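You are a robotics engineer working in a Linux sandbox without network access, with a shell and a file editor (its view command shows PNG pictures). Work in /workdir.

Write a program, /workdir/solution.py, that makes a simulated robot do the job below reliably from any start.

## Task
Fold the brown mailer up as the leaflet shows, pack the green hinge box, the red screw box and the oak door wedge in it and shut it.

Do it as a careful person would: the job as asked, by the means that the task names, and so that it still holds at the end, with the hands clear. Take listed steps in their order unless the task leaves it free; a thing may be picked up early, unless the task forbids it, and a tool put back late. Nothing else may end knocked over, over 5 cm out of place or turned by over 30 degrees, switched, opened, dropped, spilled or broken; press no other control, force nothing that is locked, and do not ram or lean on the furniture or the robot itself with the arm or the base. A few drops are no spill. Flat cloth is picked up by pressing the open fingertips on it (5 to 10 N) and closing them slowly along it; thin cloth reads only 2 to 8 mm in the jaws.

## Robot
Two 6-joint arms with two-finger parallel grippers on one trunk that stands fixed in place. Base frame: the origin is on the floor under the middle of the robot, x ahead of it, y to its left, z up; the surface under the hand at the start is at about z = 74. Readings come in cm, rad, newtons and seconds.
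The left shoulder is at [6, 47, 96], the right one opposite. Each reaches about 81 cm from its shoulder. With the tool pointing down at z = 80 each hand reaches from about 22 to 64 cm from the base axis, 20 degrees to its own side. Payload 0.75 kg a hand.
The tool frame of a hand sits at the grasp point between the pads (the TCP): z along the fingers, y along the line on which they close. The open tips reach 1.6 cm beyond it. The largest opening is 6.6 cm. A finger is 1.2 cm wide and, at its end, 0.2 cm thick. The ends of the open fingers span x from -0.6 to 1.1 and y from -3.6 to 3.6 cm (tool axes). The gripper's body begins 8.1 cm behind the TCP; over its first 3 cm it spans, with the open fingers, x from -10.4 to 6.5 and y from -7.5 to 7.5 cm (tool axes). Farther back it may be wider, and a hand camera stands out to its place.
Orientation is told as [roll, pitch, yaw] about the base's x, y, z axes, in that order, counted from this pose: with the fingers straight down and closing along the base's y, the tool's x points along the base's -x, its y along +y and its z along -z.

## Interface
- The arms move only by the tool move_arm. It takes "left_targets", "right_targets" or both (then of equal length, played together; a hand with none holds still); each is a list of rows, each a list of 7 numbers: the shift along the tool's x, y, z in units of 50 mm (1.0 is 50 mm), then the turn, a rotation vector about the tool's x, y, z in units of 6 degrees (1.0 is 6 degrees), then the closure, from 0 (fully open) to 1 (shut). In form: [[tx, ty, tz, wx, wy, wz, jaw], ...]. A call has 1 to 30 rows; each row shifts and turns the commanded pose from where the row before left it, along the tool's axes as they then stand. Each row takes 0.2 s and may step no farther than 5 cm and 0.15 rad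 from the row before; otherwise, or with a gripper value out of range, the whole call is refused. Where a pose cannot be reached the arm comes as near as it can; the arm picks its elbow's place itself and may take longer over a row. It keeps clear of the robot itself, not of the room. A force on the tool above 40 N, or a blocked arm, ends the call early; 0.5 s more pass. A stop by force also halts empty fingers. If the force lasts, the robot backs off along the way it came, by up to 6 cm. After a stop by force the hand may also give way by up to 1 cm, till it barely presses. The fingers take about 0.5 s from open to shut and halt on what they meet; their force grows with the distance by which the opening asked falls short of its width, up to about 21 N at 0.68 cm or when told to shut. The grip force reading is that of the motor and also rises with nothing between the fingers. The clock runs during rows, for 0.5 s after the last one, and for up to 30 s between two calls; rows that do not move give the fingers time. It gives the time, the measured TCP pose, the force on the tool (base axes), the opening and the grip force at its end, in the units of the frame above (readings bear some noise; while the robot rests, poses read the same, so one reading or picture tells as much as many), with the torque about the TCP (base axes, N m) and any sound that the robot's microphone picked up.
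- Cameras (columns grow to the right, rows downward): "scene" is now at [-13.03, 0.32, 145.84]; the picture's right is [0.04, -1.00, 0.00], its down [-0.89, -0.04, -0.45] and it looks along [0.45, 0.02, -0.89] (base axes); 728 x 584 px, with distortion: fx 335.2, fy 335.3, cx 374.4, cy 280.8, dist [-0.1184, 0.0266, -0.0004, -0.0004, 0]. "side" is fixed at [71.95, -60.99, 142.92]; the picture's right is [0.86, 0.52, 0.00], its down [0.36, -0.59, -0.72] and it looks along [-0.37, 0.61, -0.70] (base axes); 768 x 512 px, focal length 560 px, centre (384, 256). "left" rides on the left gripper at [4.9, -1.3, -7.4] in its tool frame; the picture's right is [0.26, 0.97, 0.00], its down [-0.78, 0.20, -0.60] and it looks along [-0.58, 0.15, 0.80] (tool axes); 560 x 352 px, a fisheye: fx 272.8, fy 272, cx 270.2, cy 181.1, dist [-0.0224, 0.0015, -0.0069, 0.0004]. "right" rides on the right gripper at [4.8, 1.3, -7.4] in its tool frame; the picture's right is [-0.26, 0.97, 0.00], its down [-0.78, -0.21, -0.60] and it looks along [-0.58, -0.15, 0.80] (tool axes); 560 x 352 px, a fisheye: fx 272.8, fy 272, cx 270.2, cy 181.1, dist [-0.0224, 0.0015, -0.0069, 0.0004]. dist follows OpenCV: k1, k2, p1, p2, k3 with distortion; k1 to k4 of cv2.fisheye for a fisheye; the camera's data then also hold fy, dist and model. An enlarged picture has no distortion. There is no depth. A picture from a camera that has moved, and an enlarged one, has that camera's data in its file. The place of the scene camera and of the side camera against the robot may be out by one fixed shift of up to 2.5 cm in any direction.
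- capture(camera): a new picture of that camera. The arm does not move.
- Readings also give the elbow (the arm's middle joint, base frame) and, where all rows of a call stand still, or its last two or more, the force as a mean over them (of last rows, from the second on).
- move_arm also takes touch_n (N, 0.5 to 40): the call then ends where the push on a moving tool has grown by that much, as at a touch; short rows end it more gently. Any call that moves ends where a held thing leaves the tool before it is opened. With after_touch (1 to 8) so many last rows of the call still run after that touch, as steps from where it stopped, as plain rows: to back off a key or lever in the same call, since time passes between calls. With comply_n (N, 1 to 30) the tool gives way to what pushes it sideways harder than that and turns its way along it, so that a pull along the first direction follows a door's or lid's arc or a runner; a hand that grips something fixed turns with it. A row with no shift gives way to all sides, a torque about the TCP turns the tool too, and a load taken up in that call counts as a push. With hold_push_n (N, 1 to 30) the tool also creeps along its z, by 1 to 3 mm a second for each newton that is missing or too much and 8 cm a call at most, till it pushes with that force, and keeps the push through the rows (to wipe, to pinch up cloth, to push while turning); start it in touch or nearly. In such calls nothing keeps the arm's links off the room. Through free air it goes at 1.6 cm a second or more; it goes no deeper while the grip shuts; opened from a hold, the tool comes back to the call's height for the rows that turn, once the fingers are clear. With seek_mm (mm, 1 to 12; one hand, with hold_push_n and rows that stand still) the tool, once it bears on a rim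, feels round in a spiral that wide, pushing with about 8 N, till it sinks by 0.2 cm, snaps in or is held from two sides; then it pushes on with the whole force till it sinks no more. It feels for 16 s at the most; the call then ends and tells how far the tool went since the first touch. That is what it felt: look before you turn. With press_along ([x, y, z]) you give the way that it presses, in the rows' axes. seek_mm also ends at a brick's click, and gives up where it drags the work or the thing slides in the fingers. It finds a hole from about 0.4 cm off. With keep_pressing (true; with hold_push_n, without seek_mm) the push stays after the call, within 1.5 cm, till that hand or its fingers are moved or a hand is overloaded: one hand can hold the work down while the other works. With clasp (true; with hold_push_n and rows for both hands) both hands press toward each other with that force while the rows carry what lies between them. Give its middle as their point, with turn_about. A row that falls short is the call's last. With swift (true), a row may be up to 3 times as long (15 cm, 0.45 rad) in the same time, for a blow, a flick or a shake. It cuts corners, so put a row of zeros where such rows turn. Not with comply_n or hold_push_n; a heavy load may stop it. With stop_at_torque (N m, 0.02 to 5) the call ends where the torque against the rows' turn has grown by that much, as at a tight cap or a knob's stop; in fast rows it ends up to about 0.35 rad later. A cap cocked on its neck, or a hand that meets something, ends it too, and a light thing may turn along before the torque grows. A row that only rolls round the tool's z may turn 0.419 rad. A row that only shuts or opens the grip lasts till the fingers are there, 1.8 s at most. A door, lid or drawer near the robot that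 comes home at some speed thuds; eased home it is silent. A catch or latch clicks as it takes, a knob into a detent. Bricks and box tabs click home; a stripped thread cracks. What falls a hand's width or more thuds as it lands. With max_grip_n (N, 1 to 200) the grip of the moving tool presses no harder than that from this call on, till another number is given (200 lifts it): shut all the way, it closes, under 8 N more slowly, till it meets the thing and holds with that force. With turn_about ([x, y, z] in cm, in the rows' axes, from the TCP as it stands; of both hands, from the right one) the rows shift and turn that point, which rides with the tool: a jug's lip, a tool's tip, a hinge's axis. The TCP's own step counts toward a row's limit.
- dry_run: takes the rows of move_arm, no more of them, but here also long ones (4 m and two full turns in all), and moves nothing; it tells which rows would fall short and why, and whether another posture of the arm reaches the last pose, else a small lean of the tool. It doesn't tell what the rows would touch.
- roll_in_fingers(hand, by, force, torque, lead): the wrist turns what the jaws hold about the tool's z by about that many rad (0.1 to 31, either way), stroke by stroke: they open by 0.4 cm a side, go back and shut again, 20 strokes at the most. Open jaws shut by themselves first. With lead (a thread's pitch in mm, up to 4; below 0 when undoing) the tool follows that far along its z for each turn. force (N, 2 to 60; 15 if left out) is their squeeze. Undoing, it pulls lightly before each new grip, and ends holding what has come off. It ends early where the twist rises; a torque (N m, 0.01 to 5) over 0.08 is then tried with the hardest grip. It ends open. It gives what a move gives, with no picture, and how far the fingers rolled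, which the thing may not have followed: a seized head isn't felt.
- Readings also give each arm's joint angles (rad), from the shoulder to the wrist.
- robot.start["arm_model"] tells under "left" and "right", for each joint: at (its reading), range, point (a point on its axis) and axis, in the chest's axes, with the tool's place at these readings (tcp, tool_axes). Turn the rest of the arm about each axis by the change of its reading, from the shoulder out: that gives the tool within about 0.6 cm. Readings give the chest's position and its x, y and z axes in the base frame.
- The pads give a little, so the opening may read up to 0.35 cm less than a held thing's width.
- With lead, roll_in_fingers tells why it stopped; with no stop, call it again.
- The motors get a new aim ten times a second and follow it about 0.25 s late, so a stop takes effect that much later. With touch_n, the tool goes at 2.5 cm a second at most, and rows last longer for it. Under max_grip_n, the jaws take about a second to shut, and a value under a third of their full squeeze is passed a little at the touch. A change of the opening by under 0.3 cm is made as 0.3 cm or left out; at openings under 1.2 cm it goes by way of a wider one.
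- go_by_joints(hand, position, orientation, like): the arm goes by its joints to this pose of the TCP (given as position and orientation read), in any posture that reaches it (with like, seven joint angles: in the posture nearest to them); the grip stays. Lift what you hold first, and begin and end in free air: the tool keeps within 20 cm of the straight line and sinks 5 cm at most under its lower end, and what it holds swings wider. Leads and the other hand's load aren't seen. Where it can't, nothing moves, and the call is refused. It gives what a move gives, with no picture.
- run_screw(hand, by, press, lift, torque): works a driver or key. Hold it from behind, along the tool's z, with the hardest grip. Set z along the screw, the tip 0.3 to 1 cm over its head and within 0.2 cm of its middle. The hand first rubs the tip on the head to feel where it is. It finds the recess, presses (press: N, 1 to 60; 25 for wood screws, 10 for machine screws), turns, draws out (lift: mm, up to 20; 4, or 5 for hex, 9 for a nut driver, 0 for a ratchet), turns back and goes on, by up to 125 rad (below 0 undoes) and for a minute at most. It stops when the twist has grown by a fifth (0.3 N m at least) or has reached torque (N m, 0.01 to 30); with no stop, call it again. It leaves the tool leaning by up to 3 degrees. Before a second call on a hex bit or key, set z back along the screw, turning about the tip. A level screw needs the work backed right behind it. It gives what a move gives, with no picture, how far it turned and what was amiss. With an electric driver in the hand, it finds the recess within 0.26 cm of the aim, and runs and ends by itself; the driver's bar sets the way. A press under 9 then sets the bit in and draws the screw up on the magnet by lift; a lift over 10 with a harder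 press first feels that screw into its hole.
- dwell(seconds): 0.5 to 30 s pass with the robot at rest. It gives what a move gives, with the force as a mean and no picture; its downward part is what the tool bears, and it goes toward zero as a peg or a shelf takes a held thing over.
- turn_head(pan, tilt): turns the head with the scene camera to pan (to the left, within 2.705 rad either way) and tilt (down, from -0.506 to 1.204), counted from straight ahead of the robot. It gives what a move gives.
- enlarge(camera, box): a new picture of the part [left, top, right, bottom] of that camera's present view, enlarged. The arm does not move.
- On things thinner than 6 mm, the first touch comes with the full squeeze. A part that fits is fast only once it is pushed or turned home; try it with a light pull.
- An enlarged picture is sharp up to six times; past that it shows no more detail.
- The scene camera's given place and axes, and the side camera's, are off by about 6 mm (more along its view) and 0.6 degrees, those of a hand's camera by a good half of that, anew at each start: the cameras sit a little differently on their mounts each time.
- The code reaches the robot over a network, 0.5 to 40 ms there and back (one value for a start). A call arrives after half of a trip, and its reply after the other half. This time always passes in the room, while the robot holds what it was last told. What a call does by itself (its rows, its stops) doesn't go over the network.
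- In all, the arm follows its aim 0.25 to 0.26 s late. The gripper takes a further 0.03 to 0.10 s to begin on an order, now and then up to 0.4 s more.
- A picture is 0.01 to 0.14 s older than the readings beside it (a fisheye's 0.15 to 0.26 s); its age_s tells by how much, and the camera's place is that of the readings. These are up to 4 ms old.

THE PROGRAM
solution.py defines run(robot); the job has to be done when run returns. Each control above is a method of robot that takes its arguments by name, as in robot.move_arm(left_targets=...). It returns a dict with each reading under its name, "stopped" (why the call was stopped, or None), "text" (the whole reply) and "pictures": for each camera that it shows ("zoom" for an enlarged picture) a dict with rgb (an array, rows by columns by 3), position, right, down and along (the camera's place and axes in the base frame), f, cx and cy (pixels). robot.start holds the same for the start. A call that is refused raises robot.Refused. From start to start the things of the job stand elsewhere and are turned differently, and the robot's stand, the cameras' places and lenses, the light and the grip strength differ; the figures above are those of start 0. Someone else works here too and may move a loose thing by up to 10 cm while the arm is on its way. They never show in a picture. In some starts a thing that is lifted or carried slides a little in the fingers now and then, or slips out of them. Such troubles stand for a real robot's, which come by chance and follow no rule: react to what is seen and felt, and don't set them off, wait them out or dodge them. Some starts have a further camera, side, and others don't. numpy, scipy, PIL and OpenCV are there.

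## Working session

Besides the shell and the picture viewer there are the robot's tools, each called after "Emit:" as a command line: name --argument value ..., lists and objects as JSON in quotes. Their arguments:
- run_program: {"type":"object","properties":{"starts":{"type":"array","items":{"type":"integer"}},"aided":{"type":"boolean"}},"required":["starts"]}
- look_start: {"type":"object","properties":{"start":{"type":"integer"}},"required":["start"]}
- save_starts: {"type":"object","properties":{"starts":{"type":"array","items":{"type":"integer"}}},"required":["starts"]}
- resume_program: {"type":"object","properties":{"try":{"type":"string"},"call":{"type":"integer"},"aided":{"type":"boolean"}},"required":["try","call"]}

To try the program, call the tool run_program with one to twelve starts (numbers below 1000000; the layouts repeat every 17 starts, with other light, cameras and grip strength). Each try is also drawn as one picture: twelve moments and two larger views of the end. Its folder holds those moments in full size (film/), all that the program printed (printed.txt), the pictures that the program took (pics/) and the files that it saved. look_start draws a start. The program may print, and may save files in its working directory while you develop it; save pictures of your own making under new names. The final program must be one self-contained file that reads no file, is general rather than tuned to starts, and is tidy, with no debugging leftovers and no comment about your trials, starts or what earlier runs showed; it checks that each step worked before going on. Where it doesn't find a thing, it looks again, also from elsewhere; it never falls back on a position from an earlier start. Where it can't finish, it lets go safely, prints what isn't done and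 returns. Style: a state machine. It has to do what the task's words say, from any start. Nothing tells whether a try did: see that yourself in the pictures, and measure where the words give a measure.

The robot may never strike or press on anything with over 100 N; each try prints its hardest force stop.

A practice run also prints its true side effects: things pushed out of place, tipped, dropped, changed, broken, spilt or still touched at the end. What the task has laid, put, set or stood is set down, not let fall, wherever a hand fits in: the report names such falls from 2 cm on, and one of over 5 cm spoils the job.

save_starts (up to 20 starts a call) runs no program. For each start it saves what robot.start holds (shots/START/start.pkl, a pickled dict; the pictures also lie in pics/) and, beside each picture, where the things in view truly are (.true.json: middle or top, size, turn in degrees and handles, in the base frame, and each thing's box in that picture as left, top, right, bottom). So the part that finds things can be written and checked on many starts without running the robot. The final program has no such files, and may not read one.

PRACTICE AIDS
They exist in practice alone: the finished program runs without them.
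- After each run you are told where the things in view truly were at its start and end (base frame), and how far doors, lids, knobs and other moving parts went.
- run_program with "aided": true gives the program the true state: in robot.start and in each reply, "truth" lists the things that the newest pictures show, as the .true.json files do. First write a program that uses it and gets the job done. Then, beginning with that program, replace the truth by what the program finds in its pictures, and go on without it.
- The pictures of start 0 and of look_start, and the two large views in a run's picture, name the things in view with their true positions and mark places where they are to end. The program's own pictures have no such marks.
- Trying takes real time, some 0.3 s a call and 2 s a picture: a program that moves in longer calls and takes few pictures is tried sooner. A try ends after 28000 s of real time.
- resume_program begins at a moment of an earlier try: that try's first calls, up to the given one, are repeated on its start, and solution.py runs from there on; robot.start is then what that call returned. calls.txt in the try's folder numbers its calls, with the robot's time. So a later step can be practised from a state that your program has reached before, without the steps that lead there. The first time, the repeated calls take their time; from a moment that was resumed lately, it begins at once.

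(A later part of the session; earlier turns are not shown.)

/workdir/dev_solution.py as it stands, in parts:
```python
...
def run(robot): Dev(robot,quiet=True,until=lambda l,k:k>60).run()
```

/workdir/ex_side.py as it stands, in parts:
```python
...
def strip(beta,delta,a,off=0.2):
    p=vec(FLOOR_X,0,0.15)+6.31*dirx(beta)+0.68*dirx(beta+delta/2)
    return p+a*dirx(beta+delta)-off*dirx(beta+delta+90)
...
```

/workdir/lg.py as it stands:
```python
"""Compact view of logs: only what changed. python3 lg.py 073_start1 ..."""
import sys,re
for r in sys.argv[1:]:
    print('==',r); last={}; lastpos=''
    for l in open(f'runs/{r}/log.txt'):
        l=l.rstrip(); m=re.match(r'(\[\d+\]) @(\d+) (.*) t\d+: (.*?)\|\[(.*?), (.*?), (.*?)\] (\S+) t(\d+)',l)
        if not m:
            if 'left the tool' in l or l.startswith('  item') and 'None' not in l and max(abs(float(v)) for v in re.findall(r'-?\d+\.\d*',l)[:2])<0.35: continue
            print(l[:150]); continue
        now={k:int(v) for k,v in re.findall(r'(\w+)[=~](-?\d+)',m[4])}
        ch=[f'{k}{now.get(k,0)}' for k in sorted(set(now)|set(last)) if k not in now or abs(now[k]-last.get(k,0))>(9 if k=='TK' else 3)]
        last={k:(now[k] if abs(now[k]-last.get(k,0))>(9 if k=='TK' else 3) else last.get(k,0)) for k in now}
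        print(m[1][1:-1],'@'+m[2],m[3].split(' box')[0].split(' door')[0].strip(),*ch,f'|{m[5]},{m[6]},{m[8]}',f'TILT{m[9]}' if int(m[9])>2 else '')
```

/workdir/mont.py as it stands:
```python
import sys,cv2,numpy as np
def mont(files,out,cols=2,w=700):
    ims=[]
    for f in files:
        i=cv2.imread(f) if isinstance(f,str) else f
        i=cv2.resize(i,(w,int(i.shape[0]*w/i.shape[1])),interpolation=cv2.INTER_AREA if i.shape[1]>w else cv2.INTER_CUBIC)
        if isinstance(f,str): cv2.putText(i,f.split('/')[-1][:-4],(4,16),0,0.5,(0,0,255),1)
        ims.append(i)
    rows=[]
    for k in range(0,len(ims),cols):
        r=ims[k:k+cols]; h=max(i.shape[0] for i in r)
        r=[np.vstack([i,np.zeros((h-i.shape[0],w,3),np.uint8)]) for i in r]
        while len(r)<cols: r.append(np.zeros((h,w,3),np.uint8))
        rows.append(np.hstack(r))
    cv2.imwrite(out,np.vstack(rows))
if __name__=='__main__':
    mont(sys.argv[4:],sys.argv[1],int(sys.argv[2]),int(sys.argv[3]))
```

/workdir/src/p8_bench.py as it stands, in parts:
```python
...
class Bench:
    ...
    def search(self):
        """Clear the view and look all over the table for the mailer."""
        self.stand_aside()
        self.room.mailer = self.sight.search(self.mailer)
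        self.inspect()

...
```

Emit:
run_program --starts '[31,25,18,20,33,24,26,28]' --aided true

```text
start 31: the program ran to its end; ended at 1104 s after 617 calls; force stops 0; side effects: none; picture: runs/083_start31/film.png
truly, at the start (base frame, cm): brown mailer middle [33.1, -19.5, 74.1], turned -76.0 degrees; green hinge box middle [30.4, 32.0, 74.9], turned 167.0 degrees; brown mailer inside top [33.5, -19.4, 74.3], turned -76.0 degrees; red screw box middle [51.7, -32.1, 74.9], turned 167.0 degrees; oak door wedge middle [54.7, -42.8, 74.9], turned 35.0 degrees; brown mailer right inner wall middle [38.1, -38.6, 74.1], turned to 0.0 degrees (shut 90.0, open 0.0); brown mailer right wall top middle [37.2, -35.2, 74.1], turned to 0.0 degrees (shut 90.0, open 0.0); brown mailer right outer wall middle [36.3, -31.9, 74.1], turned to -0.0 degrees (shut 90.0, open 0.0); brown mailer right back ear middle [44.5, -28.7, 74.1], turned to 0.0 degrees (shut 90.0, open 0.0); brown mailer right front ear middle [27.7, -33.1, 74.1], turned to -0.0 degrees (shut 90.0, open 0.0); brown mailer right lid wing middle [52.8, -25.6, 74.1], turned to 0.0 degrees (shut 90.0, open 0.0); brown mailer left inner wall middle [28.2, -0.5, 74.1], turned to 0.0 degrees (shut 90.0, open 0.0); brown mailer left wall top middle [29.1, -3.8, 74.1], turned to 0.0 degrees (shut 90.0, open 0.0); brown mailer left outer wall middle [30.0, -7.2, 74.1], turned to -0.0 degrees (shut 90.0, open 0.0); brown mailer back wall middle [41.7, -17.3, 74.1], turned to -0.0 degrees (shut 90.0, open 0.0); brown mailer left back ear middle [38.6, -6.0, 74.1], turned to 0.0 degrees (shut 90.0, open 0.0)
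truly, at the end (base frame, cm): brown mailer middle [36.8, -0.5, 74.1], turned -89.0 degrees; green hinge box middle [37.5, 4.2, 75.2], turned 1.0 degrees; brown mailer inside top [37.2, -0.4, 74.3], turned -89.0 degrees; red screw box middle [36.9, -1.5, 75.2], turned 0.0 degrees; oak door wedge middle [37.4, -6.2, 75.2], turned 3.0 degrees; brown mailer right wall top middle [37.0, -9.7, 80.5], turned to 88.1 degrees (shut 90.0, open 0.0); brown mailer right front ear middle [33.8, -9.8, 77.2], turned to 89.5 degrees (shut 90.0, open 0.0); brown mailer right outer wall middle [37.0, -10.1, 77.3], turned to 89.6 degrees (shut 90.0, open 0.0); brown mailer right inner wall middle [37.0, -9.3, 77.4], turned to 91.3 degrees (shut 90.0, open 0.0); brown mailer right lid wing middle [37.1, -8.9, 77.9], turned to 89.0 degrees (shut 90.0, open 0.0); brown mailer right back ear middle [40.1, -9.7, 77.1], turned to 89.5 degrees (shut 90.0, open 0.0); brown mailer left wall top middle [36.7, 8.8, 80.5], turned to 88.3 degrees (shut 90.0, open 0.0); brown mailer left front ear middle [33.5, 8.7, 77.2], turned to 89.5 degrees (shut 90.0, open 0.0); brown mailer left outer wall middle [36.7, 9.1, 77.3], turned to 89.6 degrees (shut 90.0, open 0.0); brown mailer left inner wall middle [36.7, 8.4, 77.4], turned to 91.1 degrees (shut 90.0, open 0.0); brown mailer left lid wing middle [36.8, 8.0, 77.9], turned to 89.0 degrees (shut 90.0, open 0.0)
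truly, parts that move: brown mailer right inner wall turns from 90 (shut) to 0 (open) degrees: 0 at the start, -0.1 to 109.3 on the way, 91.3 at the end; brown mailer right wall top turns from 90 (shut) to 0 (open) degrees: 0 at the start, -0.1 to 89.3 on the way, 88.1 at the end; brown mailer right outer wall turns from 90 (shut) to 0 (open) degrees: -0 at the start, -0 to 90.4 on the way, 89.6 at the end; brown mailer right back ear turns from 90 (shut) to 0 (open) degrees: 0 at the start, -19.1 to 152.2 on the way, 89.5 at the end; brown mailer right front ear turns from 90 (shut) to 0 (open) degrees: -0 at the start, -35.5 to 148.2 on the way, 89.5 at the end; brown mailer right lid wing turns from 90 (shut) to 0 (open) degrees: 0 at the start, -1.3 to 92.1 on the way, 89 at the end; brown mailer left inner wall turns from 90 (shut) to 0 (open) degrees: 0 at the start, 0 to 109 on the way, 91.1 at the end; brown mailer left wall top turns from 90 (shut) to 0 (open) degrees: 0 at the start, -0.4 to 89.7 on the way, 88.3 at the end

start 25: the program ran to its end; ended at 1104 s after 611 calls; force stops 0; side effects: none; picture: runs/083_start25/film.png
truly, at the start (base frame, cm): brown mailer middle [30.6, -17.4, 74.1], turned -56.0 degrees; green hinge box middle [29.1, 25.2, 74.9], turned 167.0 degrees; brown mailer inside top [30.9, -17.2, 74.3], turned -56.0 degrees; red screw box middle [41.7, -42.2, 74.9], turned 121.0 degrees; oak door wedge middle [29.1, -48.5, 74.9], turned 144.0 degrees; brown mailer left back ear middle [31.1, -2.8, 74.1], turned to 0.0 degrees (shut 90.0, open 0.0); brown mailer left outer wall middle [23.4, -6.9, 74.1], turned to -0.0 degrees (shut 90.0, open 0.0); brown mailer left wall top middle [21.4, -4.0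, 74.1], turned to 0.0 degrees (shut 90.0, open 0.0); brown mailer left inner wall middle [19.5, -1.2, 74.1], turned to 0.0 degrees (shut 90.0, open 0.0); brown mailer left lid wing middle [38.9, 1.4, 74.1], turned to 0.0 degrees (shut 90.0, open 0.0); brown mailer back wall middle [37.9, -12.4, 74.1], turned to -0.0 degrees (shut 90.0, open 0.0); brown mailer left front ear middle [16.8, -12.6, 74.1], turned to -0.0 degrees (shut 90.0, open 0.0); brown mailer lid middle [45.0, -7.5, 74.1], turned to -0.0 degrees (shut 90.0, open 0.0); brown mailer front wall middle [23.4, -22.3, 74.1], turned to 0.0 degrees (shut 90.0, open 0.0); brown mailer tuck flap middle [51.8, -2.8, 74.1], turned to -0.0 degrees (shut 90.0, open 0.0); brown mailer right front ear middle [30.1, -32.0, 74.1], turned to -0.0 degrees (shut 90.0, open 0.0)
truly, at the end (base frame, cm): brown mailer middle [37.2, -1.1, 74.1], turned -91.0 degrees; green hinge box middle [37.8, 3.5, 75.2], turned -1.0 degrees; brown mailer inside top [37.6, -1.1, 74.3], turned -91.0 degrees; red screw box middle [37.1, -1.9, 75.2], turned -1.0 degrees; oak door wedge middle [37.2, -6.4, 75.2], turned 0.0 degrees; brown mailer right wall top middle [37.1, -10.4, 80.5], turned to 88.9 degrees (shut 90.0, open 0.0); brown mailer right front ear middle [34.0, -10.3, 77.2], turned to 89.5 degrees (shut 90.0, open 0.0); brown mailer right outer wall middle [37.1, -10.7, 77.3], turned to 89.6 degrees (shut 90.0, open 0.0); brown mailer right inner wall middle [37.1, -10.0, 77.4], turned to 91.2 degrees (shut 90.0, open 0.0); brown mailer right lid wing middle [37.3, -9.6, 77.9], turned to 88.3 degrees (shut 90.0, open 0.0); brown mailer left wall top middle [37.3, 8.2, 80.5], turned to 89.8 degrees (shut 90.0, open 0.0);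 brown mailer right back ear middle [40.2, -10.4, 77.1], turned to 89.5 degrees (shut 90.0, open 0.0); brown mailer left front ear middle [34.1, 8.2, 77.2], turned to 89.5 degrees (shut 90.0, open 0.0); brown mailer left outer wall middle [37.3, 8.5, 77.3], turned to 89.6 degrees (shut 90.0, open 0.0); brown mailer left inner wall middle [37.3, 7.8, 77.4], turned to 89.6 degrees (shut 90.0, open 0.0); brown mailer left lid wing middle [37.4, 7.4, 77.9], turned to 89.0 degrees (shut 90.0, open 0.0)
truly, parts that move: brown mailer left back ear turns from 90 (shut) to 0 (open) degrees: 0 at the start, -32 to 153.7 on the way, 89.5 at the end; brown mailer left outer wall turns from 90 (shut) to 0 (open) degrees: -0 at the start, -0.1 to 90.3 on the way, 89.6 at the end; brown mailer left wall top turns from 90 (shut) to 0 (open) degrees: 0 at the start, -0.2 to 92.1 on the way, 89.8 at the end; brown mailer left inner wall turns from 90 (shut) to 0 (open) degrees: 0 at the start, 0 to 108.1 on the way, 89.6 at the end; brown mailer left lid wing turns from 90 (shut) to 0 (open) degrees: 0 at the start, -14.4 to 90.9 on the way, 89 at the end; brown mailer back wall turns from 90 (shut) to 0 (open) degrees: -0 at the start, -0 to 149.1 on the way, 90.9 at the end; brown mailer left front ear turns from 90 (shut) to 0 (open) degrees: -0 at the start, -43.8 to 148.9 on the way, 89.5 at the end; brown mailer lid turns from 90 (shut) to 0 (open) degrees: -0 at the start, -44.1 to 91.5 on the way, 91.5 at the end

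start 18: the program ran to its end; ended at 1234 s after 699 calls; force stops 0; side effects: none; picture: runs/083_start18/film.png
truly, at the start (base frame, cm): brown mailer middle [50.9, -0.6, 74.1], turned 88.0 degrees; green hinge box middle [43.8, 22.9, 74.9], turned -96.0 degrees; brown mailer inside top [50.5, -0.6, 74.3], turned 88.0 degrees; red screw box middle [30.9, -27.8, 74.9], turned -154.0 degrees; oak door wedge middle [52.3, -35.0, 74.9], turned 153.0 degrees; brown mailer right lid wing middle [33.7, 10.7, 74.1], turned to 0.0 degrees (shut 90.0, open 0.0); brown mailer right back ear middle [42.5, 11.4, 74.1], turned to 0.0 degrees (shut 90.0, open 0.0); brown mailer lid middle [33.4, -0.1, 74.1], turned to -0.0 degrees (shut 90.0, open 0.0); brown mailer tuck flap middle [25.2, 0.1, 74.1], turned to -0.0 degrees (shut 90.0, open 0.0); brown mailer left inner wall middle [50.3, -20.3, 74.1], turned to 0.0 degrees (shut 90.0, open 0.0); brown mailer back wall middle [42.1, -0.4, 74.1], turned to -0.0 degrees (shut 90.0, open 0.0); brown mailer left wall top middle [50.4, -16.8, 74.1], turned to 0.0 degrees (shut 90.0, open 0.0); brown mailer right outer wall middle [51.2, 12.1, 74.1], turned to -0.0 degrees (shut 90.0, open 0.0); brown mailer right wall top middle [51.3, 15.6, 74.1], turned to 0.0 degrees (shut 90.0, open 0.0); brown mailer left back ear middle [41.9, -12.1, 74.1], turned to 0.0 degrees (shut 90.0, open 0.0); brown mailer right inner wall middle [51.4, 19.0, 74.1], turned to 0.0 degrees (shut 90.0, open 0.0)
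truly, at the end (base frame, cm): brown mailer middle [36.1, -1.0, 74.1], turned -91.0 degrees; green hinge box middle [36.4, 3.7, 75.2], turned -180.0 degrees; brown mailer inside top [36.5, -1.0, 74.3], turned -91.0 degrees; red screw box middle [35.8, -1.9, 75.2], turned -2.0 degrees; brown mailer right wall top middle [35.9, -10.3, 80.5], turned to 89.0 degrees (shut 90.0, open 0.0); brown mailer right front ear middle [32.7, -10.2, 77.2], turned to 89.5 degrees (shut 90.0, open 0.0); brown mailer right outer wall middle [35.9, -10.6, 77.3], turned to 89.6 degrees (shut 90.0, open 0.0); brown mailer right inner wall middle [35.9, -10.0, 77.4], turned to 91.4 degrees (shut 90.0, open 0.0); brown mailer left wall top middle [36.2, 8.2, 80.5], turned to 88.5 degrees (shut 90.0, open 0.0); brown mailer right lid wing middle [36.0, -9.6, 77.9], turned to 87.9 degrees (shut 90.0, open 0.0); brown mailer right back ear middle [39.0, -10.3, 77.1], turned to 89.5 degrees (shut 90.0, open 0.0); brown mailer left front ear middle [33.1, 8.3, 77.2], turned to 89.5 degrees (shut 90.0, open 0.0); brown mailer left outer wall middle [36.2, 8.6, 77.3], turned to 89.6 degrees (shut 90.0, open 0.0); brown mailer left inner wall middle [36.2, 7.9, 77.4], turned to 90.9 degrees (shut 90.0, open 0.0); brown mailer left lid wing middle [36.3, 7.5, 77.9], turned to 89.0 degrees (shut 90.0, open 0.0); brown mailer left back ear middle [39.3, 8.2, 77.1], turned to 89.5 degrees (shut 90.0, open 0.0)
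truly, parts that move: brown mailer right lid wing turns from 90 (shut) to 0 (open) degrees: 0 at the start, -1.3 to 91.4 on the way, 87.9 at the end; brown mailer right back ear turns from 90 (shut) to 0 (open) degrees: 0 at the start, -20.5 to 154 on the way, 89.5 at the end; brown mailer lid turns from 90 (shut) to 0 (open) degrees: -0 at the start, -43.5 to 91.5 on the way, 91.5 at the end; brown mailer tuck flap turns from 90 (shut) to 0 (open) degrees: -0 at the start, -1 to 111.9 on the way, 88.1 at the end; brown mailer left inner wall turns from 90 (shut) to 0 (open) degrees: 0 at the start, -0.1 to 109.8 on the way, 90.9 at the end; brown mailer back wall turns from 90 (shut) to 0 (open) degrees: -0 at the start, -0 to 149.9 on the way, 89.9 at the end; brown mailer left wall top turns from 90 (shut) to 0 (open) degrees: 0 at the start, -0.4 to 89.9 on the way, 88.5 at the end; brown mailer right outer wall turns from 90 (shut) to 0 (open) degrees: -0 at the start, -0 to 90.4 on the way, 89.6 at the end

start 20: the program ran to its end; ended at 1238 s after 681 calls; force stops 0; side effects: none; picture: runs/083_start20/film.png
truly, at the start (base frame, cm): brown mailer middle [30.2, -7.9, 74.1], turned -69.0 degrees; green hinge box middle [38.0, 30.5, 74.9], turned 81.0 degrees; brown mailer inside top [30.6, -7.8, 74.3], turned -69.0 degrees; red screw box middle [24.0, -28.1, 74.9], turned 94.0 degrees; oak door wedge middle [51.1, -32.6, 74.9], turned 99.0 degrees; brown mailer left back ear middle [34.1, 6.2, 74.1], turned to 0.0 degrees (shut 90.0, open 0.0); brown mailer left lid wing middle [42.7, 8.4, 74.1], turned to 0.0 degrees (shut 90.0, open 0.0); brown mailer left outer wall middle [25.6, 4.0, 74.1], turned to -0.0 degrees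 (shut 90.0, open 0.0); brown mailer left wall top middle [24.4, 7.3, 74.1], turned to 0.0 degrees (shut 90.0, open 0.0); brown mailer left inner wall middle [23.2, 10.5, 74.1], turned to 0.0 degrees (shut 90.0, open 0.0); brown mailer back wall middle [38.4, -4.8, 74.1], turned to -0.0 degrees (shut 90.0, open 0.0); brown mailer lid middle [46.5, -1.7, 74.1], turned to -0.0 degrees (shut 90.0, open 0.0); brown mailer right inner wall middle [37.2, -26.3, 74.1], turned to 0.0 degrees (shut 90.0, open 0.0); brown mailer right wall top middle [36.0, -23.1, 74.1], turned to 0.0 degrees (shut 90.0, open 0.0); brown mailer left front ear middle [17.9, 0.0, 74.1], turned to -0.0 degrees (shut 90.0, open 0.0); brown mailer right outer wall middle [34.7, -19.8, 74.1], turned to -0.0 degrees (shut 90.0, open 0.0)
truly, at the end (base frame, cm): brown mailer middle [36.6, -0.7, 74.1], turned -90.0 degrees; green hinge box middle [37.1, 3.9, 75.2], turned 179.0 degrees; brown mailer inside top [37.0, -0.7, 74.3], turned -90.0 degrees; red screw box middle [36.9, -1.6, 75.2], turned 0.0 degrees; oak door wedge middle [36.4, -6.1, 75.2], turned 0.0 degrees; brown mailer right wall top middle [36.5, -10.0, 80.5], turned to 86.8 degrees (shut 90.0, open 0.0); brown mailer right front ear middle [33.3, -9.9, 77.2], turned to 89.5 degrees (shut 90.0, open 0.0); brown mailer right outer wall middle [36.5, -10.3, 77.3], turned to 89.6 degrees (shut 90.0, open 0.0); brown mailer right inner wall middle [36.5, -9.6, 77.4], turned to 92.6 degrees (shut 90.0, open 0.0); brown mailer right lid wing middle [36.6, -9.2, 77.9], turned to 89.0 degrees (shut 90.0, open 0.0); brown mailer left wall top middle [36.6, 8.6, 80.5], turned to 88.0 degrees (shut 90.0, open 0.0); brown mailer right back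 ear middle [39.6, -10.0, 77.1], turned to 89.5 degrees (shut 90.0, open 0.0); brown mailer left front ear middle [33.4, 8.6, 77.2], turned to 89.5 degrees (shut 90.0, open 0.0); brown mailer left outer wall middle [36.6, 8.9, 77.3], turned to 89.6 degrees (shut 90.0, open 0.0); brown mailer left inner wall middle [36.6, 8.2, 77.4], turned to 91.4 degrees (shut 90.0, open 0.0); brown mailer left lid wing middle [36.7, 7.8, 77.9], turned to 89.0 degrees (shut 90.0, open 0.0)
truly, parts that move: brown mailer left back ear turns from 90 (shut) to 0 (open) degrees: 0 at the start, -29.6 to 152.8 on the way, 89.5 at the end; brown mailer left lid wing turns from 90 (shut) to 0 (open) degrees: 0 at the start, -14.3 to 90.5 on the way, 89 at the end; brown mailer left outer wall turns from 90 (shut) to 0 (open) degrees: -0 at the start, -0.1 to 90.5 on the way, 89.6 at the end; brown mailer left wall top turns from 90 (shut) to 0 (open) degrees: 0 at the start, -0.5 to 89.4 on the way, 88 at the end; brown mailer left inner wall turns from 90 (shut) to 0 (open) degrees: 0 at the start, -0.1 to 111.2 on the way, 91.4 at the end; brown mailer back wall turns from 90 (shut) to 0 (open) degrees: -0 at the start, -0 to 148.5 on the way, 91 at the end; brown mailer lid turns from 90 (shut) to 0 (open) degrees: -0 at the start, -43.9 to 91.5 on the way, 91.5 at the end; brown mailer right inner wall turns from 90 (shut) to 0 (open) degrees: 0 at the start, -0.1 to 110.2 on the way, 92.6 at the end

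start 33: the program ran to its end; ended at 1094 s after 605 calls; force stops 0; side effects: none; picture: runs/083_start33/film.png
truly, at the start (base frame, cm): brown mailer middle [25.1, -4.5, 74.1], turned -87.0 degrees; green hinge box middle [40.8, 31.1, 74.9], turned 30.0 degrees; brown mailer inside top [25.5, -4.4, 74.3], turned -87.0 degrees; red screw box middle [24.1, -42.5, 74.9], turned -18.0 degrees; oak door wedge middle [36.5, -33.3, 74.9], turned -63.0 degrees; brown mailer left outer wall middle [24.4, 8.3, 74.1], turned to -0.0 degrees (shut 90.0, open 0.0); brown mailer left back ear middle [33.1, 7.7, 74.1], turned to 0.0 degrees (shut 90.0, open 0.0); brown mailer back wall middle [33.9, -4.0, 74.1], turned to -0.0 degrees (shut 90.0, open 0.0); brown mailer left wall top middle [24.2, 11.7, 74.1], turned to 0.0 degrees (shut 90.0, open 0.0); brown mailer left front ear middle [15.8, 6.8, 74.1], turned to -0.0 degrees (shut 90.0, open 0.0); brown mailer front wall middle [16.4, -5.0, 74.1], turned to -0.0 degrees (shut 90.0, open 0.0); brown mailer left inner wall middle [24.0, 15.2, 74.1], turned to 0.0 degrees (shut 90.0, open 0.0); brown mailer left lid wing middle [42.0, 7.3, 74.1], turned to 0.0 degrees (shut 90.0, open 0.0); brown mailer lid middle [42.6, -3.5, 74.1], turned to -0.0 degrees (shut 90.0, open 0.0); brown mailer right lid wing middle [43.2, -14.3, 74.1], turned to 0.0 degrees (shut 90.0, open 0.0); brown mailer right back ear middle [34.4, -15.7, 74.1], turned to 0.0 degrees (shut 90.0, open 0.0)
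truly, at the end (base frame, cm): brown mailer middle [36.4, -0.7, 74.1], turned -90.0 degrees; green hinge box middle [36.6, 4.2, 75.2], turned -1.0 degrees; brown mailer inside top [36.8, -0.7, 74.3], turned -90.0 degrees; red screw box middle [36.5, -1.5, 75.2], turned -180.0 degrees; oak door wedge middle [36.5, -6.3, 75.2], turned 179.0 degrees; brown mailer right wall top middle [36.3, -10.0, 80.5], turned to 88.7 degrees (shut 90.0, open 0.0); brown mailer right front ear middle [33.1, -10.0, 77.2], turned to 89.5 degrees (shut 90.0, open 0.0); brown mailer right outer wall middle [36.3, -10.3, 77.3], turned to 89.6 degrees (shut 90.0, open 0.0); brown mailer right inner wall middle [36.3, -9.7, 77.4], turned to 91.5 degrees (shut 90.0, open 0.0); brown mailer right lid wing middle [36.4, -9.3, 77.9], turned to 88.1 degrees (shut 90.0, open 0.0); brown mailer left wall top middle [36.5, 8.5, 80.5], turned to 84.3 degrees (shut 90.0, open 0.0); brown mailer right back ear middle [39.4, -10.0, 77.1], turned to 89.5 degrees (shut 90.0, open 0.0); brown mailer left front ear middle [33.3, 8.6, 77.2], turned to 89.5 degrees (shut 90.0, open 0.0); brown mailer left outer wall middle [36.5, 8.9, 77.3], turned to 89.6 degrees (shut 90.0, open 0.0); brown mailer left inner wall middle [36.5, 8.2, 77.4], turned to 95.0 degrees (shut 90.0, open 0.0); brown mailer left lid wing middle [36.6, 7.8, 77.9], turned to 89.0 degrees (shut 90.0, open 0.0)
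truly, parts that move: brown mailer left outer wall turns from 90 (shut) to 0 (open) degrees: -0 at the start, -0.1 to 90.4 on the way, 89.6 at the end; brown mailer left back ear turns from 90 (shut) to 0 (open) degrees: 0 at the start, -31.7 to 152.3 on the way, 89.5 at the end; brown mailer back wall turns from 90 (shut) to 0 (open) degrees: -0 at the start, -0 to 149.4 on the way, 91 at the end; brown mailer left wall top turns from 90 (shut) to 0 (open) degrees: 0 at the start, -0.2 to 85.8 on the way, 84.3 at the end; brown mailer left front ear turns from 90 (shut) to 0 (open) degrees: -0 at the start, -32.7 to 147.4 on the way, 89.5 at the end; brown mailer front wall turns from 90 (shut) to 0 (open) degrees: -0 at the start, -0 to 148.1 on the way, 89.3 at the end; brown mailer left inner wall turns from 90 (shut) to 0 (open) degrees: 0 at the start, 0 to 113.3 on the way, 95 at the end; brown mailer left lid wing turns from 90 (shut) to 0 (open) degrees: 0 at the start, -14.4 to 91.7 on the way, 89 at the end

start 24: the program ran to its end; ended at 1068 s after 591 calls; force stops 0; side effects: none; picture: runs/083_start24/film.png
truly, at the start (base frame, cm): brown mailer middle [33.9, 0.9, 74.1], turned -67.0 degrees; green hinge box middle [41.0, 29.5, 74.9], turned 27.0 degrees; brown mailer inside top [34.2, 1.0, 74.3], turned -67.0 degrees; red screw box middle [38.5, -29.4, 74.9], turned -124.0 degrees; oak door wedge middle [39.0, -42.3, 74.9], turned -84.0 degrees; brown mailer right inner wall middle [41.5, -17.3, 74.1], turned to 0.0 degrees (shut 90.0, open 0.0); brown mailer right wall top middle [40.2, -14.1, 74.1], turned to 0.0 degrees (shut 90.0, open 0.0); brown mailer right front ear middle [30.4, -13.3, 74.1], turned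 to -0.0 degrees (shut 90.0, open 0.0); brown mailer right outer wall middle [38.8, -10.9, 74.1], turned to -0.0 degrees (shut 90.0, open 0.0); brown mailer front wall middle [25.8, -2.5, 74.1], turned to 0.0 degrees (shut 90.0, open 0.0); brown mailer left outer wall middle [28.9, 12.6, 74.1], turned to -0.0 degrees (shut 90.0, open 0.0); brown mailer left front ear middle [21.3, 8.3, 74.1], turned to -0.0 degrees (shut 90.0, open 0.0); brown mailer left wall top middle [27.6, 15.8, 74.1], turned to 0.0 degrees (shut 90.0, open 0.0); brown mailer back wall middle [42.0, 4.3, 74.1], turned to -0.0 degrees (shut 90.0, open 0.0); brown mailer left back ear middle [37.3, 15.0, 74.1], turned to 0.0 degrees (shut 90.0, open 0.0); brown mailer right back ear middle [46.4, -6.6, 74.1], turned to 0.0 degrees (shut 90.0, open 0.0)
truly, at the end (base frame, cm): brown mailer middle [36.6, -0.8, 74.1], turned -90.0 degrees; green hinge box middle [37.0, 3.8, 75.2], turned -1.0 degrees; brown mailer inside top [37.0, -0.8, 74.3], turned -90.0 degrees; red screw box middle [36.7, -1.6, 75.2], turned -179.0 degrees; oak door wedge middle [36.7, -6.5, 75.2], turned 178.0 degrees; brown mailer right wall top middle [36.6, -10.1, 80.5], turned to 89.8 degrees (shut 90.0, open 0.0); brown mailer right front ear middle [33.5, -10.1, 77.2], turned to 89.5 degrees (shut 90.0, open 0.0); brown mailer right outer wall middle [36.6, -10.4, 77.3], turned to 89.6 degrees (shut 90.0, open 0.0); brown mailer left wall top middle [36.6, 8.5, 80.5], turned to 87.9 degrees (shut 90.0, open 0.0); brown mailer right inner wall middle [36.6, -9.7, 77.4], turned to 90.3 degrees (shut 90.0, open 0.0); brown mailer right lid wing middle [36.8, -9.3, 77.9], turned to 88.3 degrees (shut 90.0, open 0.0);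 brown mailer right back ear middle [39.7, -10.1, 77.1], turned to 89.5 degrees (shut 90.0, open 0.0); brown mailer left front ear middle [33.4, 8.5, 77.2], turned to 89.5 degrees (shut 90.0, open 0.0); brown mailer left outer wall middle [36.6, 8.8, 77.3], turned to 89.6 degrees (shut 90.0, open 0.0); brown mailer left inner wall middle [36.6, 8.1, 77.4], turned to 91.5 degrees (shut 90.0, open 0.0); brown mailer left lid wing middle [36.7, 7.7, 77.9], turned to 89.0 degrees (shut 90.0, open 0.0)
truly, parts that move: brown mailer right inner wall turns from 90 (shut) to 0 (open) degrees: 0 at the start, 0 to 109.9 on the way, 90.3 at the end; brown mailer right wall top turns from 90 (shut) to 0 (open) degrees: 0 at the start, -0.3 to 89.8 on the way, 89.8 at the end; brown mailer right front ear turns from 90 (shut) to 0 (open) degrees: -0 at the start, -38.6 to 148.5 on the way, 89.5 at the end; brown mailer right outer wall turns from 90 (shut) to 0 (open) degrees: -0 at the start, -0.1 to 90.4 on the way, 89.6 at the end; brown mailer front wall turns from 90 (shut) to 0 (open) degrees: 0 at the start, 0 to 148 on the way, 89.3 at the end; brown mailer left outer wall turns from 90 (shut) to 0 (open) degrees: -0 at the start, -0.1 to 90.3 on the way, 89.6 at the end; brown mailer left front ear turns from 90 (shut) to 0 (open) degrees: -0 at the start, -31.8 to 151.1 on the way, 89.5 at the end; brown mailer left wall top turns from 90 (shut) to 0 (open) degrees: 0 at the start, 0 to 89.3 on the way, 87.9 at the end

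start 26: the program ran to its end; ended at 1058 s after 603 calls; force stops 0; side effects: none; picture: runs/083_start26/film.png
truly, at the start (base frame, cm): brown mailer middle [30.3, -3.5, 74.1], turned -62.0 degrees; green hinge box middle [38.0, 28.5, 74.9], turned -155.0 degrees; brown mailer inside top [30.6, -3.3, 74.3], turned -62.0 degrees; red screw box middle [35.1, -29.3, 74.9], turned -1.0 degrees; oak door wedge middle [29.4, -40.3, 74.9], turned 103.0 degrees; brown mailer back wall middle [38.1, 0.6, 74.1], turned to -0.0 degrees (shut 90.0, open 0.0); brown mailer left back ear middle [32.5, 10.9, 74.1], turned to 0.0 degrees (shut 90.0, open 0.0); brown mailer left lid wing middle [40.7, 14.2, 74.1], turned to 0.0 degrees (shut 90.0, open 0.0); brown mailer lid middle [45.7, 4.6, 74.1], turned to -0.0 degrees (shut 90.0, open 0.0); brown mailer left outer wall middle [24.3, 7.8, 74.1], turned to -0.0 degrees (shut 90.0, open 0.0); brown mailer left wall top middle [22.7, 10.9, 74.1], turned to 0.0 degrees (shut 90.0, open 0.0); brown mailer left inner wall middle [21.1, 13.9, 74.1], turned to 0.0 degrees (shut 90.0, open 0.0); brown mailer right back ear middle [43.4, -9.8, 74.1], turned to 0.0 degrees (shut 90.0, open 0.0); brown mailer tuck flap middle [53.0, 8.5, 74.1], turned to -0.0 degrees (shut 90.0, open 0.0); brown mailer front wall middle [22.5, -7.6, 74.1], turned to 0.0 degrees (shut 90.0, open 0.0); brown mailer left front ear middle [17.1, 2.9, 74.1], turned to -0.0 degrees (shut 90.0, open 0.0)
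truly, at the end (base frame, cm): brown mailer middle [37.3, -1.0, 74.1], turned -91.0 degrees; green hinge box middle [38.1, 3.7, 75.2], turned 179.0 degrees; brown mailer inside top [37.7, -1.0, 74.3], turned -91.0 degrees; red screw box middle [37.6, -2.1, 75.2], turned 179.0 degrees; oak door wedge middle [37.6, -6.6, 75.2], turned 0.0 degrees; brown mailer right wall top middle [37.1, -10.2, 80.5], turned to 88.4 degrees (shut 90.0, open 0.0); brown mailer right front ear middle [34.0, -10.2, 77.2], turned to 89.5 degrees (shut 90.0, open 0.0); brown mailer right outer wall middle [37.1, -10.6, 77.3], turned to 89.6 degrees (shut 90.0, open 0.0); brown mailer left wall top middle [37.4, 8.3, 80.5], turned to 89.8 degrees (shut 90.0, open 0.0); brown mailer right inner wall middle [37.1, -9.9, 77.4], turned to 91.7 degrees (shut 90.0, open 0.0); brown mailer right lid wing middle [37.3, -9.5, 77.9], turned to 88.2 degrees (shut 90.0, open 0.0); brown mailer right back ear middle [40.2, -10.3, 77.1], turned to 89.5 degrees (shut 90.0, open 0.0); brown mailer left front ear middle [34.2, 8.3, 77.2], turned to 89.5 degrees (shut 90.0, open 0.0); brown mailer left outer wall middle [37.4, 8.6, 77.3], turned to 89.6 degrees (shut 90.0, open 0.0); brown mailer left inner wall middle [37.4, 7.9, 77.4], turned to 89.6 degrees (shut 90.0, open 0.0); brown mailer left lid wing middle [37.5, 7.5, 77.9], turned to 89.0 degrees (shut 90.0, open 0.0)
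truly, parts that move: brown mailer back wall turns from 90 (shut) to 0 (open) degrees: -0 at the start, -0 to 149.6 on the way, 91 at the end; brown mailer left back ear turns from 90 (shut) to 0 (open) degrees: 0 at the start, -33.7 to 154 on the way, 89.5 at the end; brown mailer left lid wing turns from 90 (shut) to 0 (open) degrees: 0 at the start, -14.2 to 90 on the way, 89 at the end; brown mailer lid turns from 90 (shut) to 0 (open) degrees: -0 at the start, -45.1 to 91.5 on the way, 91.5 at the end; brown mailer left outer wall turns from 90 (shut) to 0 (open) degrees: -0 at the start, -0.1 to 90.4 on the way, 89.6 at the end; brown mailer left wall top turns from 90 (shut) to 0 (open) degrees: 0 at the start, -0.5 to 90.8 on the way, 89.8 at the end; brown mailer left inner wall turns from 90 (shut) to 0 (open) degrees: 0 at the start, 0 to 109 on the way, 89.6 at the end; brown mailer right back ear turns from 90 (shut) to 0 (open) degrees: 0 at the start, -19.6 to 157.5 on the way, 89.5 at the end

start 28: the program ran to its end; ended at 1152 s after 633 calls; force stops 0; side effects: none; picture: runs/083_start28/film.png
truly, at the start (base frame, cm): brown mailer middle [33.0, -2.6, 74.1], turned -102.0 degrees; green hinge box middle [23.7, 29.1, 74.9], turned 166.0 degrees; brown mailer inside top [33.4, -2.7, 74.3], turned -102.0 degrees; red screw box middle [52.8, -38.0, 74.9], turned -134.0 degrees; oak door wedge middle [38.0, -35.9, 74.9], turned -71.0 degrees; brown mailer right inner wall middle [28.8, -21.8, 74.1], turned to 0.0 degrees (shut 90.0, open 0.0); brown mailer right wall top middle [29.5, -18.4, 74.1], turned to 0.0 degrees (shut 90.0, open 0.0); brown mailer right back ear middle [38.9, -15.9, 74.1], turned to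 0.0 degrees (shut 90.0, open 0.0); brown mailer right outer wall middle [30.3, -15.0, 74.1], turned to -0.0 degrees (shut 90.0, open 0.0); brown mailer right lid wing middle [47.8, -16.9, 74.1], turned to 0.0 degrees (shut 90.0, open 0.0); brown mailer right front ear middle [22.0, -12.2, 74.1], turned to -0.0 degrees (shut 90.0, open 0.0); brown mailer back wall middle [41.6, -4.5, 74.1], turned to -0.0 degrees (shut 90.0, open 0.0); brown mailer lid middle [50.1, -6.3, 74.1], turned to -0.0 degrees (shut 90.0, open 0.0); brown mailer left front ear middle [27.1, 10.7, 74.1], turned to -0.0 degrees (shut 90.0, open 0.0); brown mailer front wall middle [24.4, -0.7, 74.1], turned to 0.0 degrees (shut 90.0, open 0.0); brown mailer left outer wall middle [35.8, 9.9, 74.1], turned to -0.0 degrees (shut 90.0, open 0.0)
truly, at the end (base frame, cm): brown mailer middle [36.0, -0.9, 74.1], turned -90.0 degrees; green hinge box middle [36.8, 4.0, 75.2], turned 0.0 degrees; brown mailer inside top [36.4, -0.9, 74.3], turned -90.0 degrees; red screw box middle [36.1, -1.5, 75.2], turned -179.0 degrees; oak door wedge middle [36.3, -6.1, 75.2], turned 0.0 degrees; brown mailer right wall top middle [36.0, -10.2, 80.5], turned to 87.9 degrees (shut 90.0, open 0.0); brown mailer right front ear middle [32.8, -10.2, 77.2], turned to 89.5 degrees (shut 90.0, open 0.0); brown mailer right outer wall middle [36.0, -10.5, 77.3], turned to 89.6 degrees (shut 90.0, open 0.0); brown mailer left wall top middle [36.0, 8.3, 80.5], turned to 87.0 degrees (shut 90.0, open 0.0); brown mailer right inner wall middle [36.0, -9.8, 77.4], turned to 91.9 degrees (shut 90.0, open 0.0); brown mailer right lid wing middle [36.1, -9.4, 77.9], turned to 88.6 degrees (shut 90.0, open 0.0); brown mailer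 left front ear middle [32.8, 8.3, 77.2], turned to 89.5 degrees (shut 90.0, open 0.0); brown mailer right back ear middle [39.1, -10.2, 77.1], turned to 89.5 degrees (shut 90.0, open 0.0); brown mailer left outer wall middle [36.0, 8.7, 77.3], turned to 89.6 degrees (shut 90.0, open 0.0); brown mailer left inner wall middle [36.0, 8.0, 77.4], turned to 92.4 degrees (shut 90.0, open 0.0); brown mailer left lid wing middle [36.1, 7.6, 77.9], turned to 89.0 degrees (shut 90.0, open 0.0)
truly, parts that move: brown mailer right inner wall turns from 90 (shut) to 0 (open) degrees: 0 at the start, -0.1 to 113.1 on the way, 91.9 at the end; brown mailer right wall top turns from 90 (shut) to 0 (open) degrees: 0 at the start, -0.2 to 88.5 on the way, 87.9 at the end; brown mailer right back ear turns from 90 (shut) to 0 (open) degrees: 0 at the start, -17.5 to 153.6 on the way, 89.5 at the end; brown mailer right outer wall turns from 90 (shut) to 0 (open) degrees: -0 at the start, -0.1 to 90.4 on the way, 89.6 at the end; brown mailer right lid wing turns from 90 (shut) to 0 (open) degrees: 0 at the start, 0 to 91.6 on the way, 88.6 at the end; brown mailer right front ear turns from 90 (shut) to 0 (open) degrees: -0 at the start, -28.5 to 148.2 on the way, 89.5 at the end; brown mailer back wall turns from 90 (shut) to 0 (open) degrees: -0 at the start, -0 to 148.6 on the way, 91 at the end; brown mailer lid turns from 90 (shut) to 0 (open) degrees: -0 at the start, -44.6 to 91.5 on the way, 91.5 at the end
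```

```bash
cd /workdir && cat > odd.py <<'EOF'
"""Only the irregular parts of logs: python3 odd.py 083"""
import sys,re,glob,subprocess,collections
for d in sorted(sum((glob.glob(f'runs/{a}*') for a in sys.argv[1:]),[])):
    r=d[5:]; L=subprocess.run(['python3','lg.py',r],capture_output=True,text=True).stdout.splitlines()[1:]
    name=lambda l:' '.join(w for w in l.split('|')[0].split()[2:] if not re.search(r'\d',w)) if re.match(r'\d+ @',l) else None
    c=collections.Counter(map(name,L)); print('==',r,'steps',sum(v for k,v in c.items() if k),'clicks',sum(l.count('click') for l in L),'| last',[l for l in L if name(l)][-1])
    for l in L:
        n=name(l)
        if 'click' in l or n in('slide_blank','place_blank'): continue
        if n is None or c[n]>1 or 'TILT' in l or n=='fetch_blank': print('  ',l.strip())
EOF
python3 odd.py 083; grep -c "" runs/083_start18/printed.txt; python3 mont.py v/a.png 4 400 $(for s in 31 25 18 20 33 24 26 28; do ls runs/083_start$s/pics/*zoom.png | tail -1; done)
```

```text
== 083_start18 steps 37 clicks 4 | last 36 @685 press_lid lW90 lid86 rW90 |36.3,-0.8,-91 
   cal [0.35 0.25 0.68] [-0.2 -0.   0.3 -0.9 -0.7  0.5] [ 0.6 -0.   0.5 -1.2 -2.9  0.9]
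   20 @401 square_walls |39.4,0.8,-88
   25 @485 roll_sides lFE90 lI55 lO49 lT49 rBE90 rFE90 rI94 rO90 rT80 |40.2,0.9,-91
   26 @500 square_walls B91 F91 |40.2,1.1,-90
   27 @520 roll_sides lI85 lO89 lT79 lW-1 |39.1,-0.1,-89
   SIGHT [-0.06  0.11 -0.41] rW81/89
== 083_start20 steps 36 clicks 4 | last 35 @667 press_lid TK84 lid87 rW88 |36.6,-1.0,-90 
   cal [ 0.08 -0.32  0.07] [-0.8 -0.1  0.3  2.3 -0.2  0.6] [ 1.7  0.3 -0.4 -4.9  0.1 -5.6]
   18 @360 square_walls |39.2,0.4,-89
   23 @444 roll_sides lFE90 lI52 lO51 lT42 rBE90 rI93 rO89 rT75 |39.3,-0.2,-89
   24 @463 square_walls F91 |39.2,0.0,-88
   25 @484 roll_sides B91 lI94 lO90 lT72 rI75 |38.4,-0.3,-89
   pack: the jaws missed the green hinge box
   28 @526 pack green hinge lI80 rI81 |38.4,-0.3,-89
   29 @543 pack green hinge lI90 rI90 |38.5,-0.3,-89
== 083_start24 steps 31 clicks 4 | last 30 @577 press_lid TK84 lid86 rW89 |36.4,-0.8,-90 
   cal [-0.21 -0.01 -0.51] [ 1.3  0.3 -0.4 -2.9 -0.4  0.8] [-2.  -0.1  0.3  4.   1.2 -2. ]
== 083_start25 steps 33 clicks 4 | last 32 @597 press_lid TK84 lid88 rW88 |36.7,-1.0,-91 
   cal [-0.5   0.1   0.04] [ 1.   0.1  0.1 -3.1  1.3  2.3] [-0.9 -0.4  0.5  2.3  1.3 -1.4]
   3 @112 fetch_blank |34.1,-5.3,-54
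   item oak door wedge None
   pack: the oak door wedge is not under the hand
   25 @470 pack oak |39.2,-0.1,-89
   item oak door wedge None
   pack: the oak door wedge is not under the hand
   26 @484 pack oak |39.2,-0.1,-89
   27 @498 pack oak |39.2,-0.1,-89
   SIGHT [ 0.03 -0.04 -0.08] rW80/89
== 083_start26 steps 32 clicks 4 | last 31 @589 press_lid TK86 lid87 |36.8,-1.0,-91 
   cal [-0.51  0.06 -0.1 ] [ 1.   0.5 -0.4 -3.6  2.   0.1] [ 0.4 -0.   0.1 -1.2  1.8 -1.8]
== 083_start28 steps 33 clicks 4 | last 32 @619 press_lid TK84 lid86 rW89 |36.4,-0.7,-90 
   cal [0.48 0.18 0.15] [-1.1 -0.  -0.3  2.1  0.5 -2.3] [ 0.4  0.2 -0.3 -0.5 -1.6  1.3]
   16 @325 square_walls B81 |39.6,0.3,-86
   17 @345 square_walls B86 lFE83 |39.6,0.6,-85
   item green hinge box [-0.38  0.02 -0.15]
   pack: the thing has slipped out
   26 @496 pack oak |39.1,0.1,-89
   27 @520 pack oak |39.1,0.0,-89
   SIGHT [-0.11 -0.01  0.15] rW81/89
== 083_start31 steps 32 clicks 4 | last 31 @603 press_lid TK84 lid88 rW90 |36.4,-1.2,-90 
   cal [-0.86 -0.57 -1.38] [ 2.   0.3 -0.5 -1.2 -2.  -0.2] [-1.7  0.1 -0.   1.2  5.2 -0.9]
   4 @135 fetch_blank |33.5,-5.7,-78
   SIGHT [ 0.02 -0.04 -0.38] lW95/88
   SIGHT [ 0.01 -0.07 -0.29] rW81/89
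== 083_start33 steps 32 clicks 4 | last 31 @591 press_lid TK84 lW87 lid87 |36.7,-0.9,-91 
   cal [ 0.37  0.01 -0.32] [ 0.7 -0.  -0.2 -0.6 -2.  -4.6] [-0.4 -0.1  0.5 -0.2 -0.9 -1.7]
   * 170 right hand out of reach, approached as far as the arm can row 1 (row 1: the arm would meet the robot's body; short by 1.5 cm and 0.035 rad)
   raise_lid: the right hand fell short
   * 174 right hand out of reach, approached as far as the arm can row 1 (row 1: the arm would meet the robot's body; short by 2.1 cm and 0.017 rad)
   While backing off: the right hand fell short
   6 @164 raise_lid |31.6,-1.7,-87
   7 @180 raise_lid B50 lW-3 |31.4,-1.6,-85
0
```

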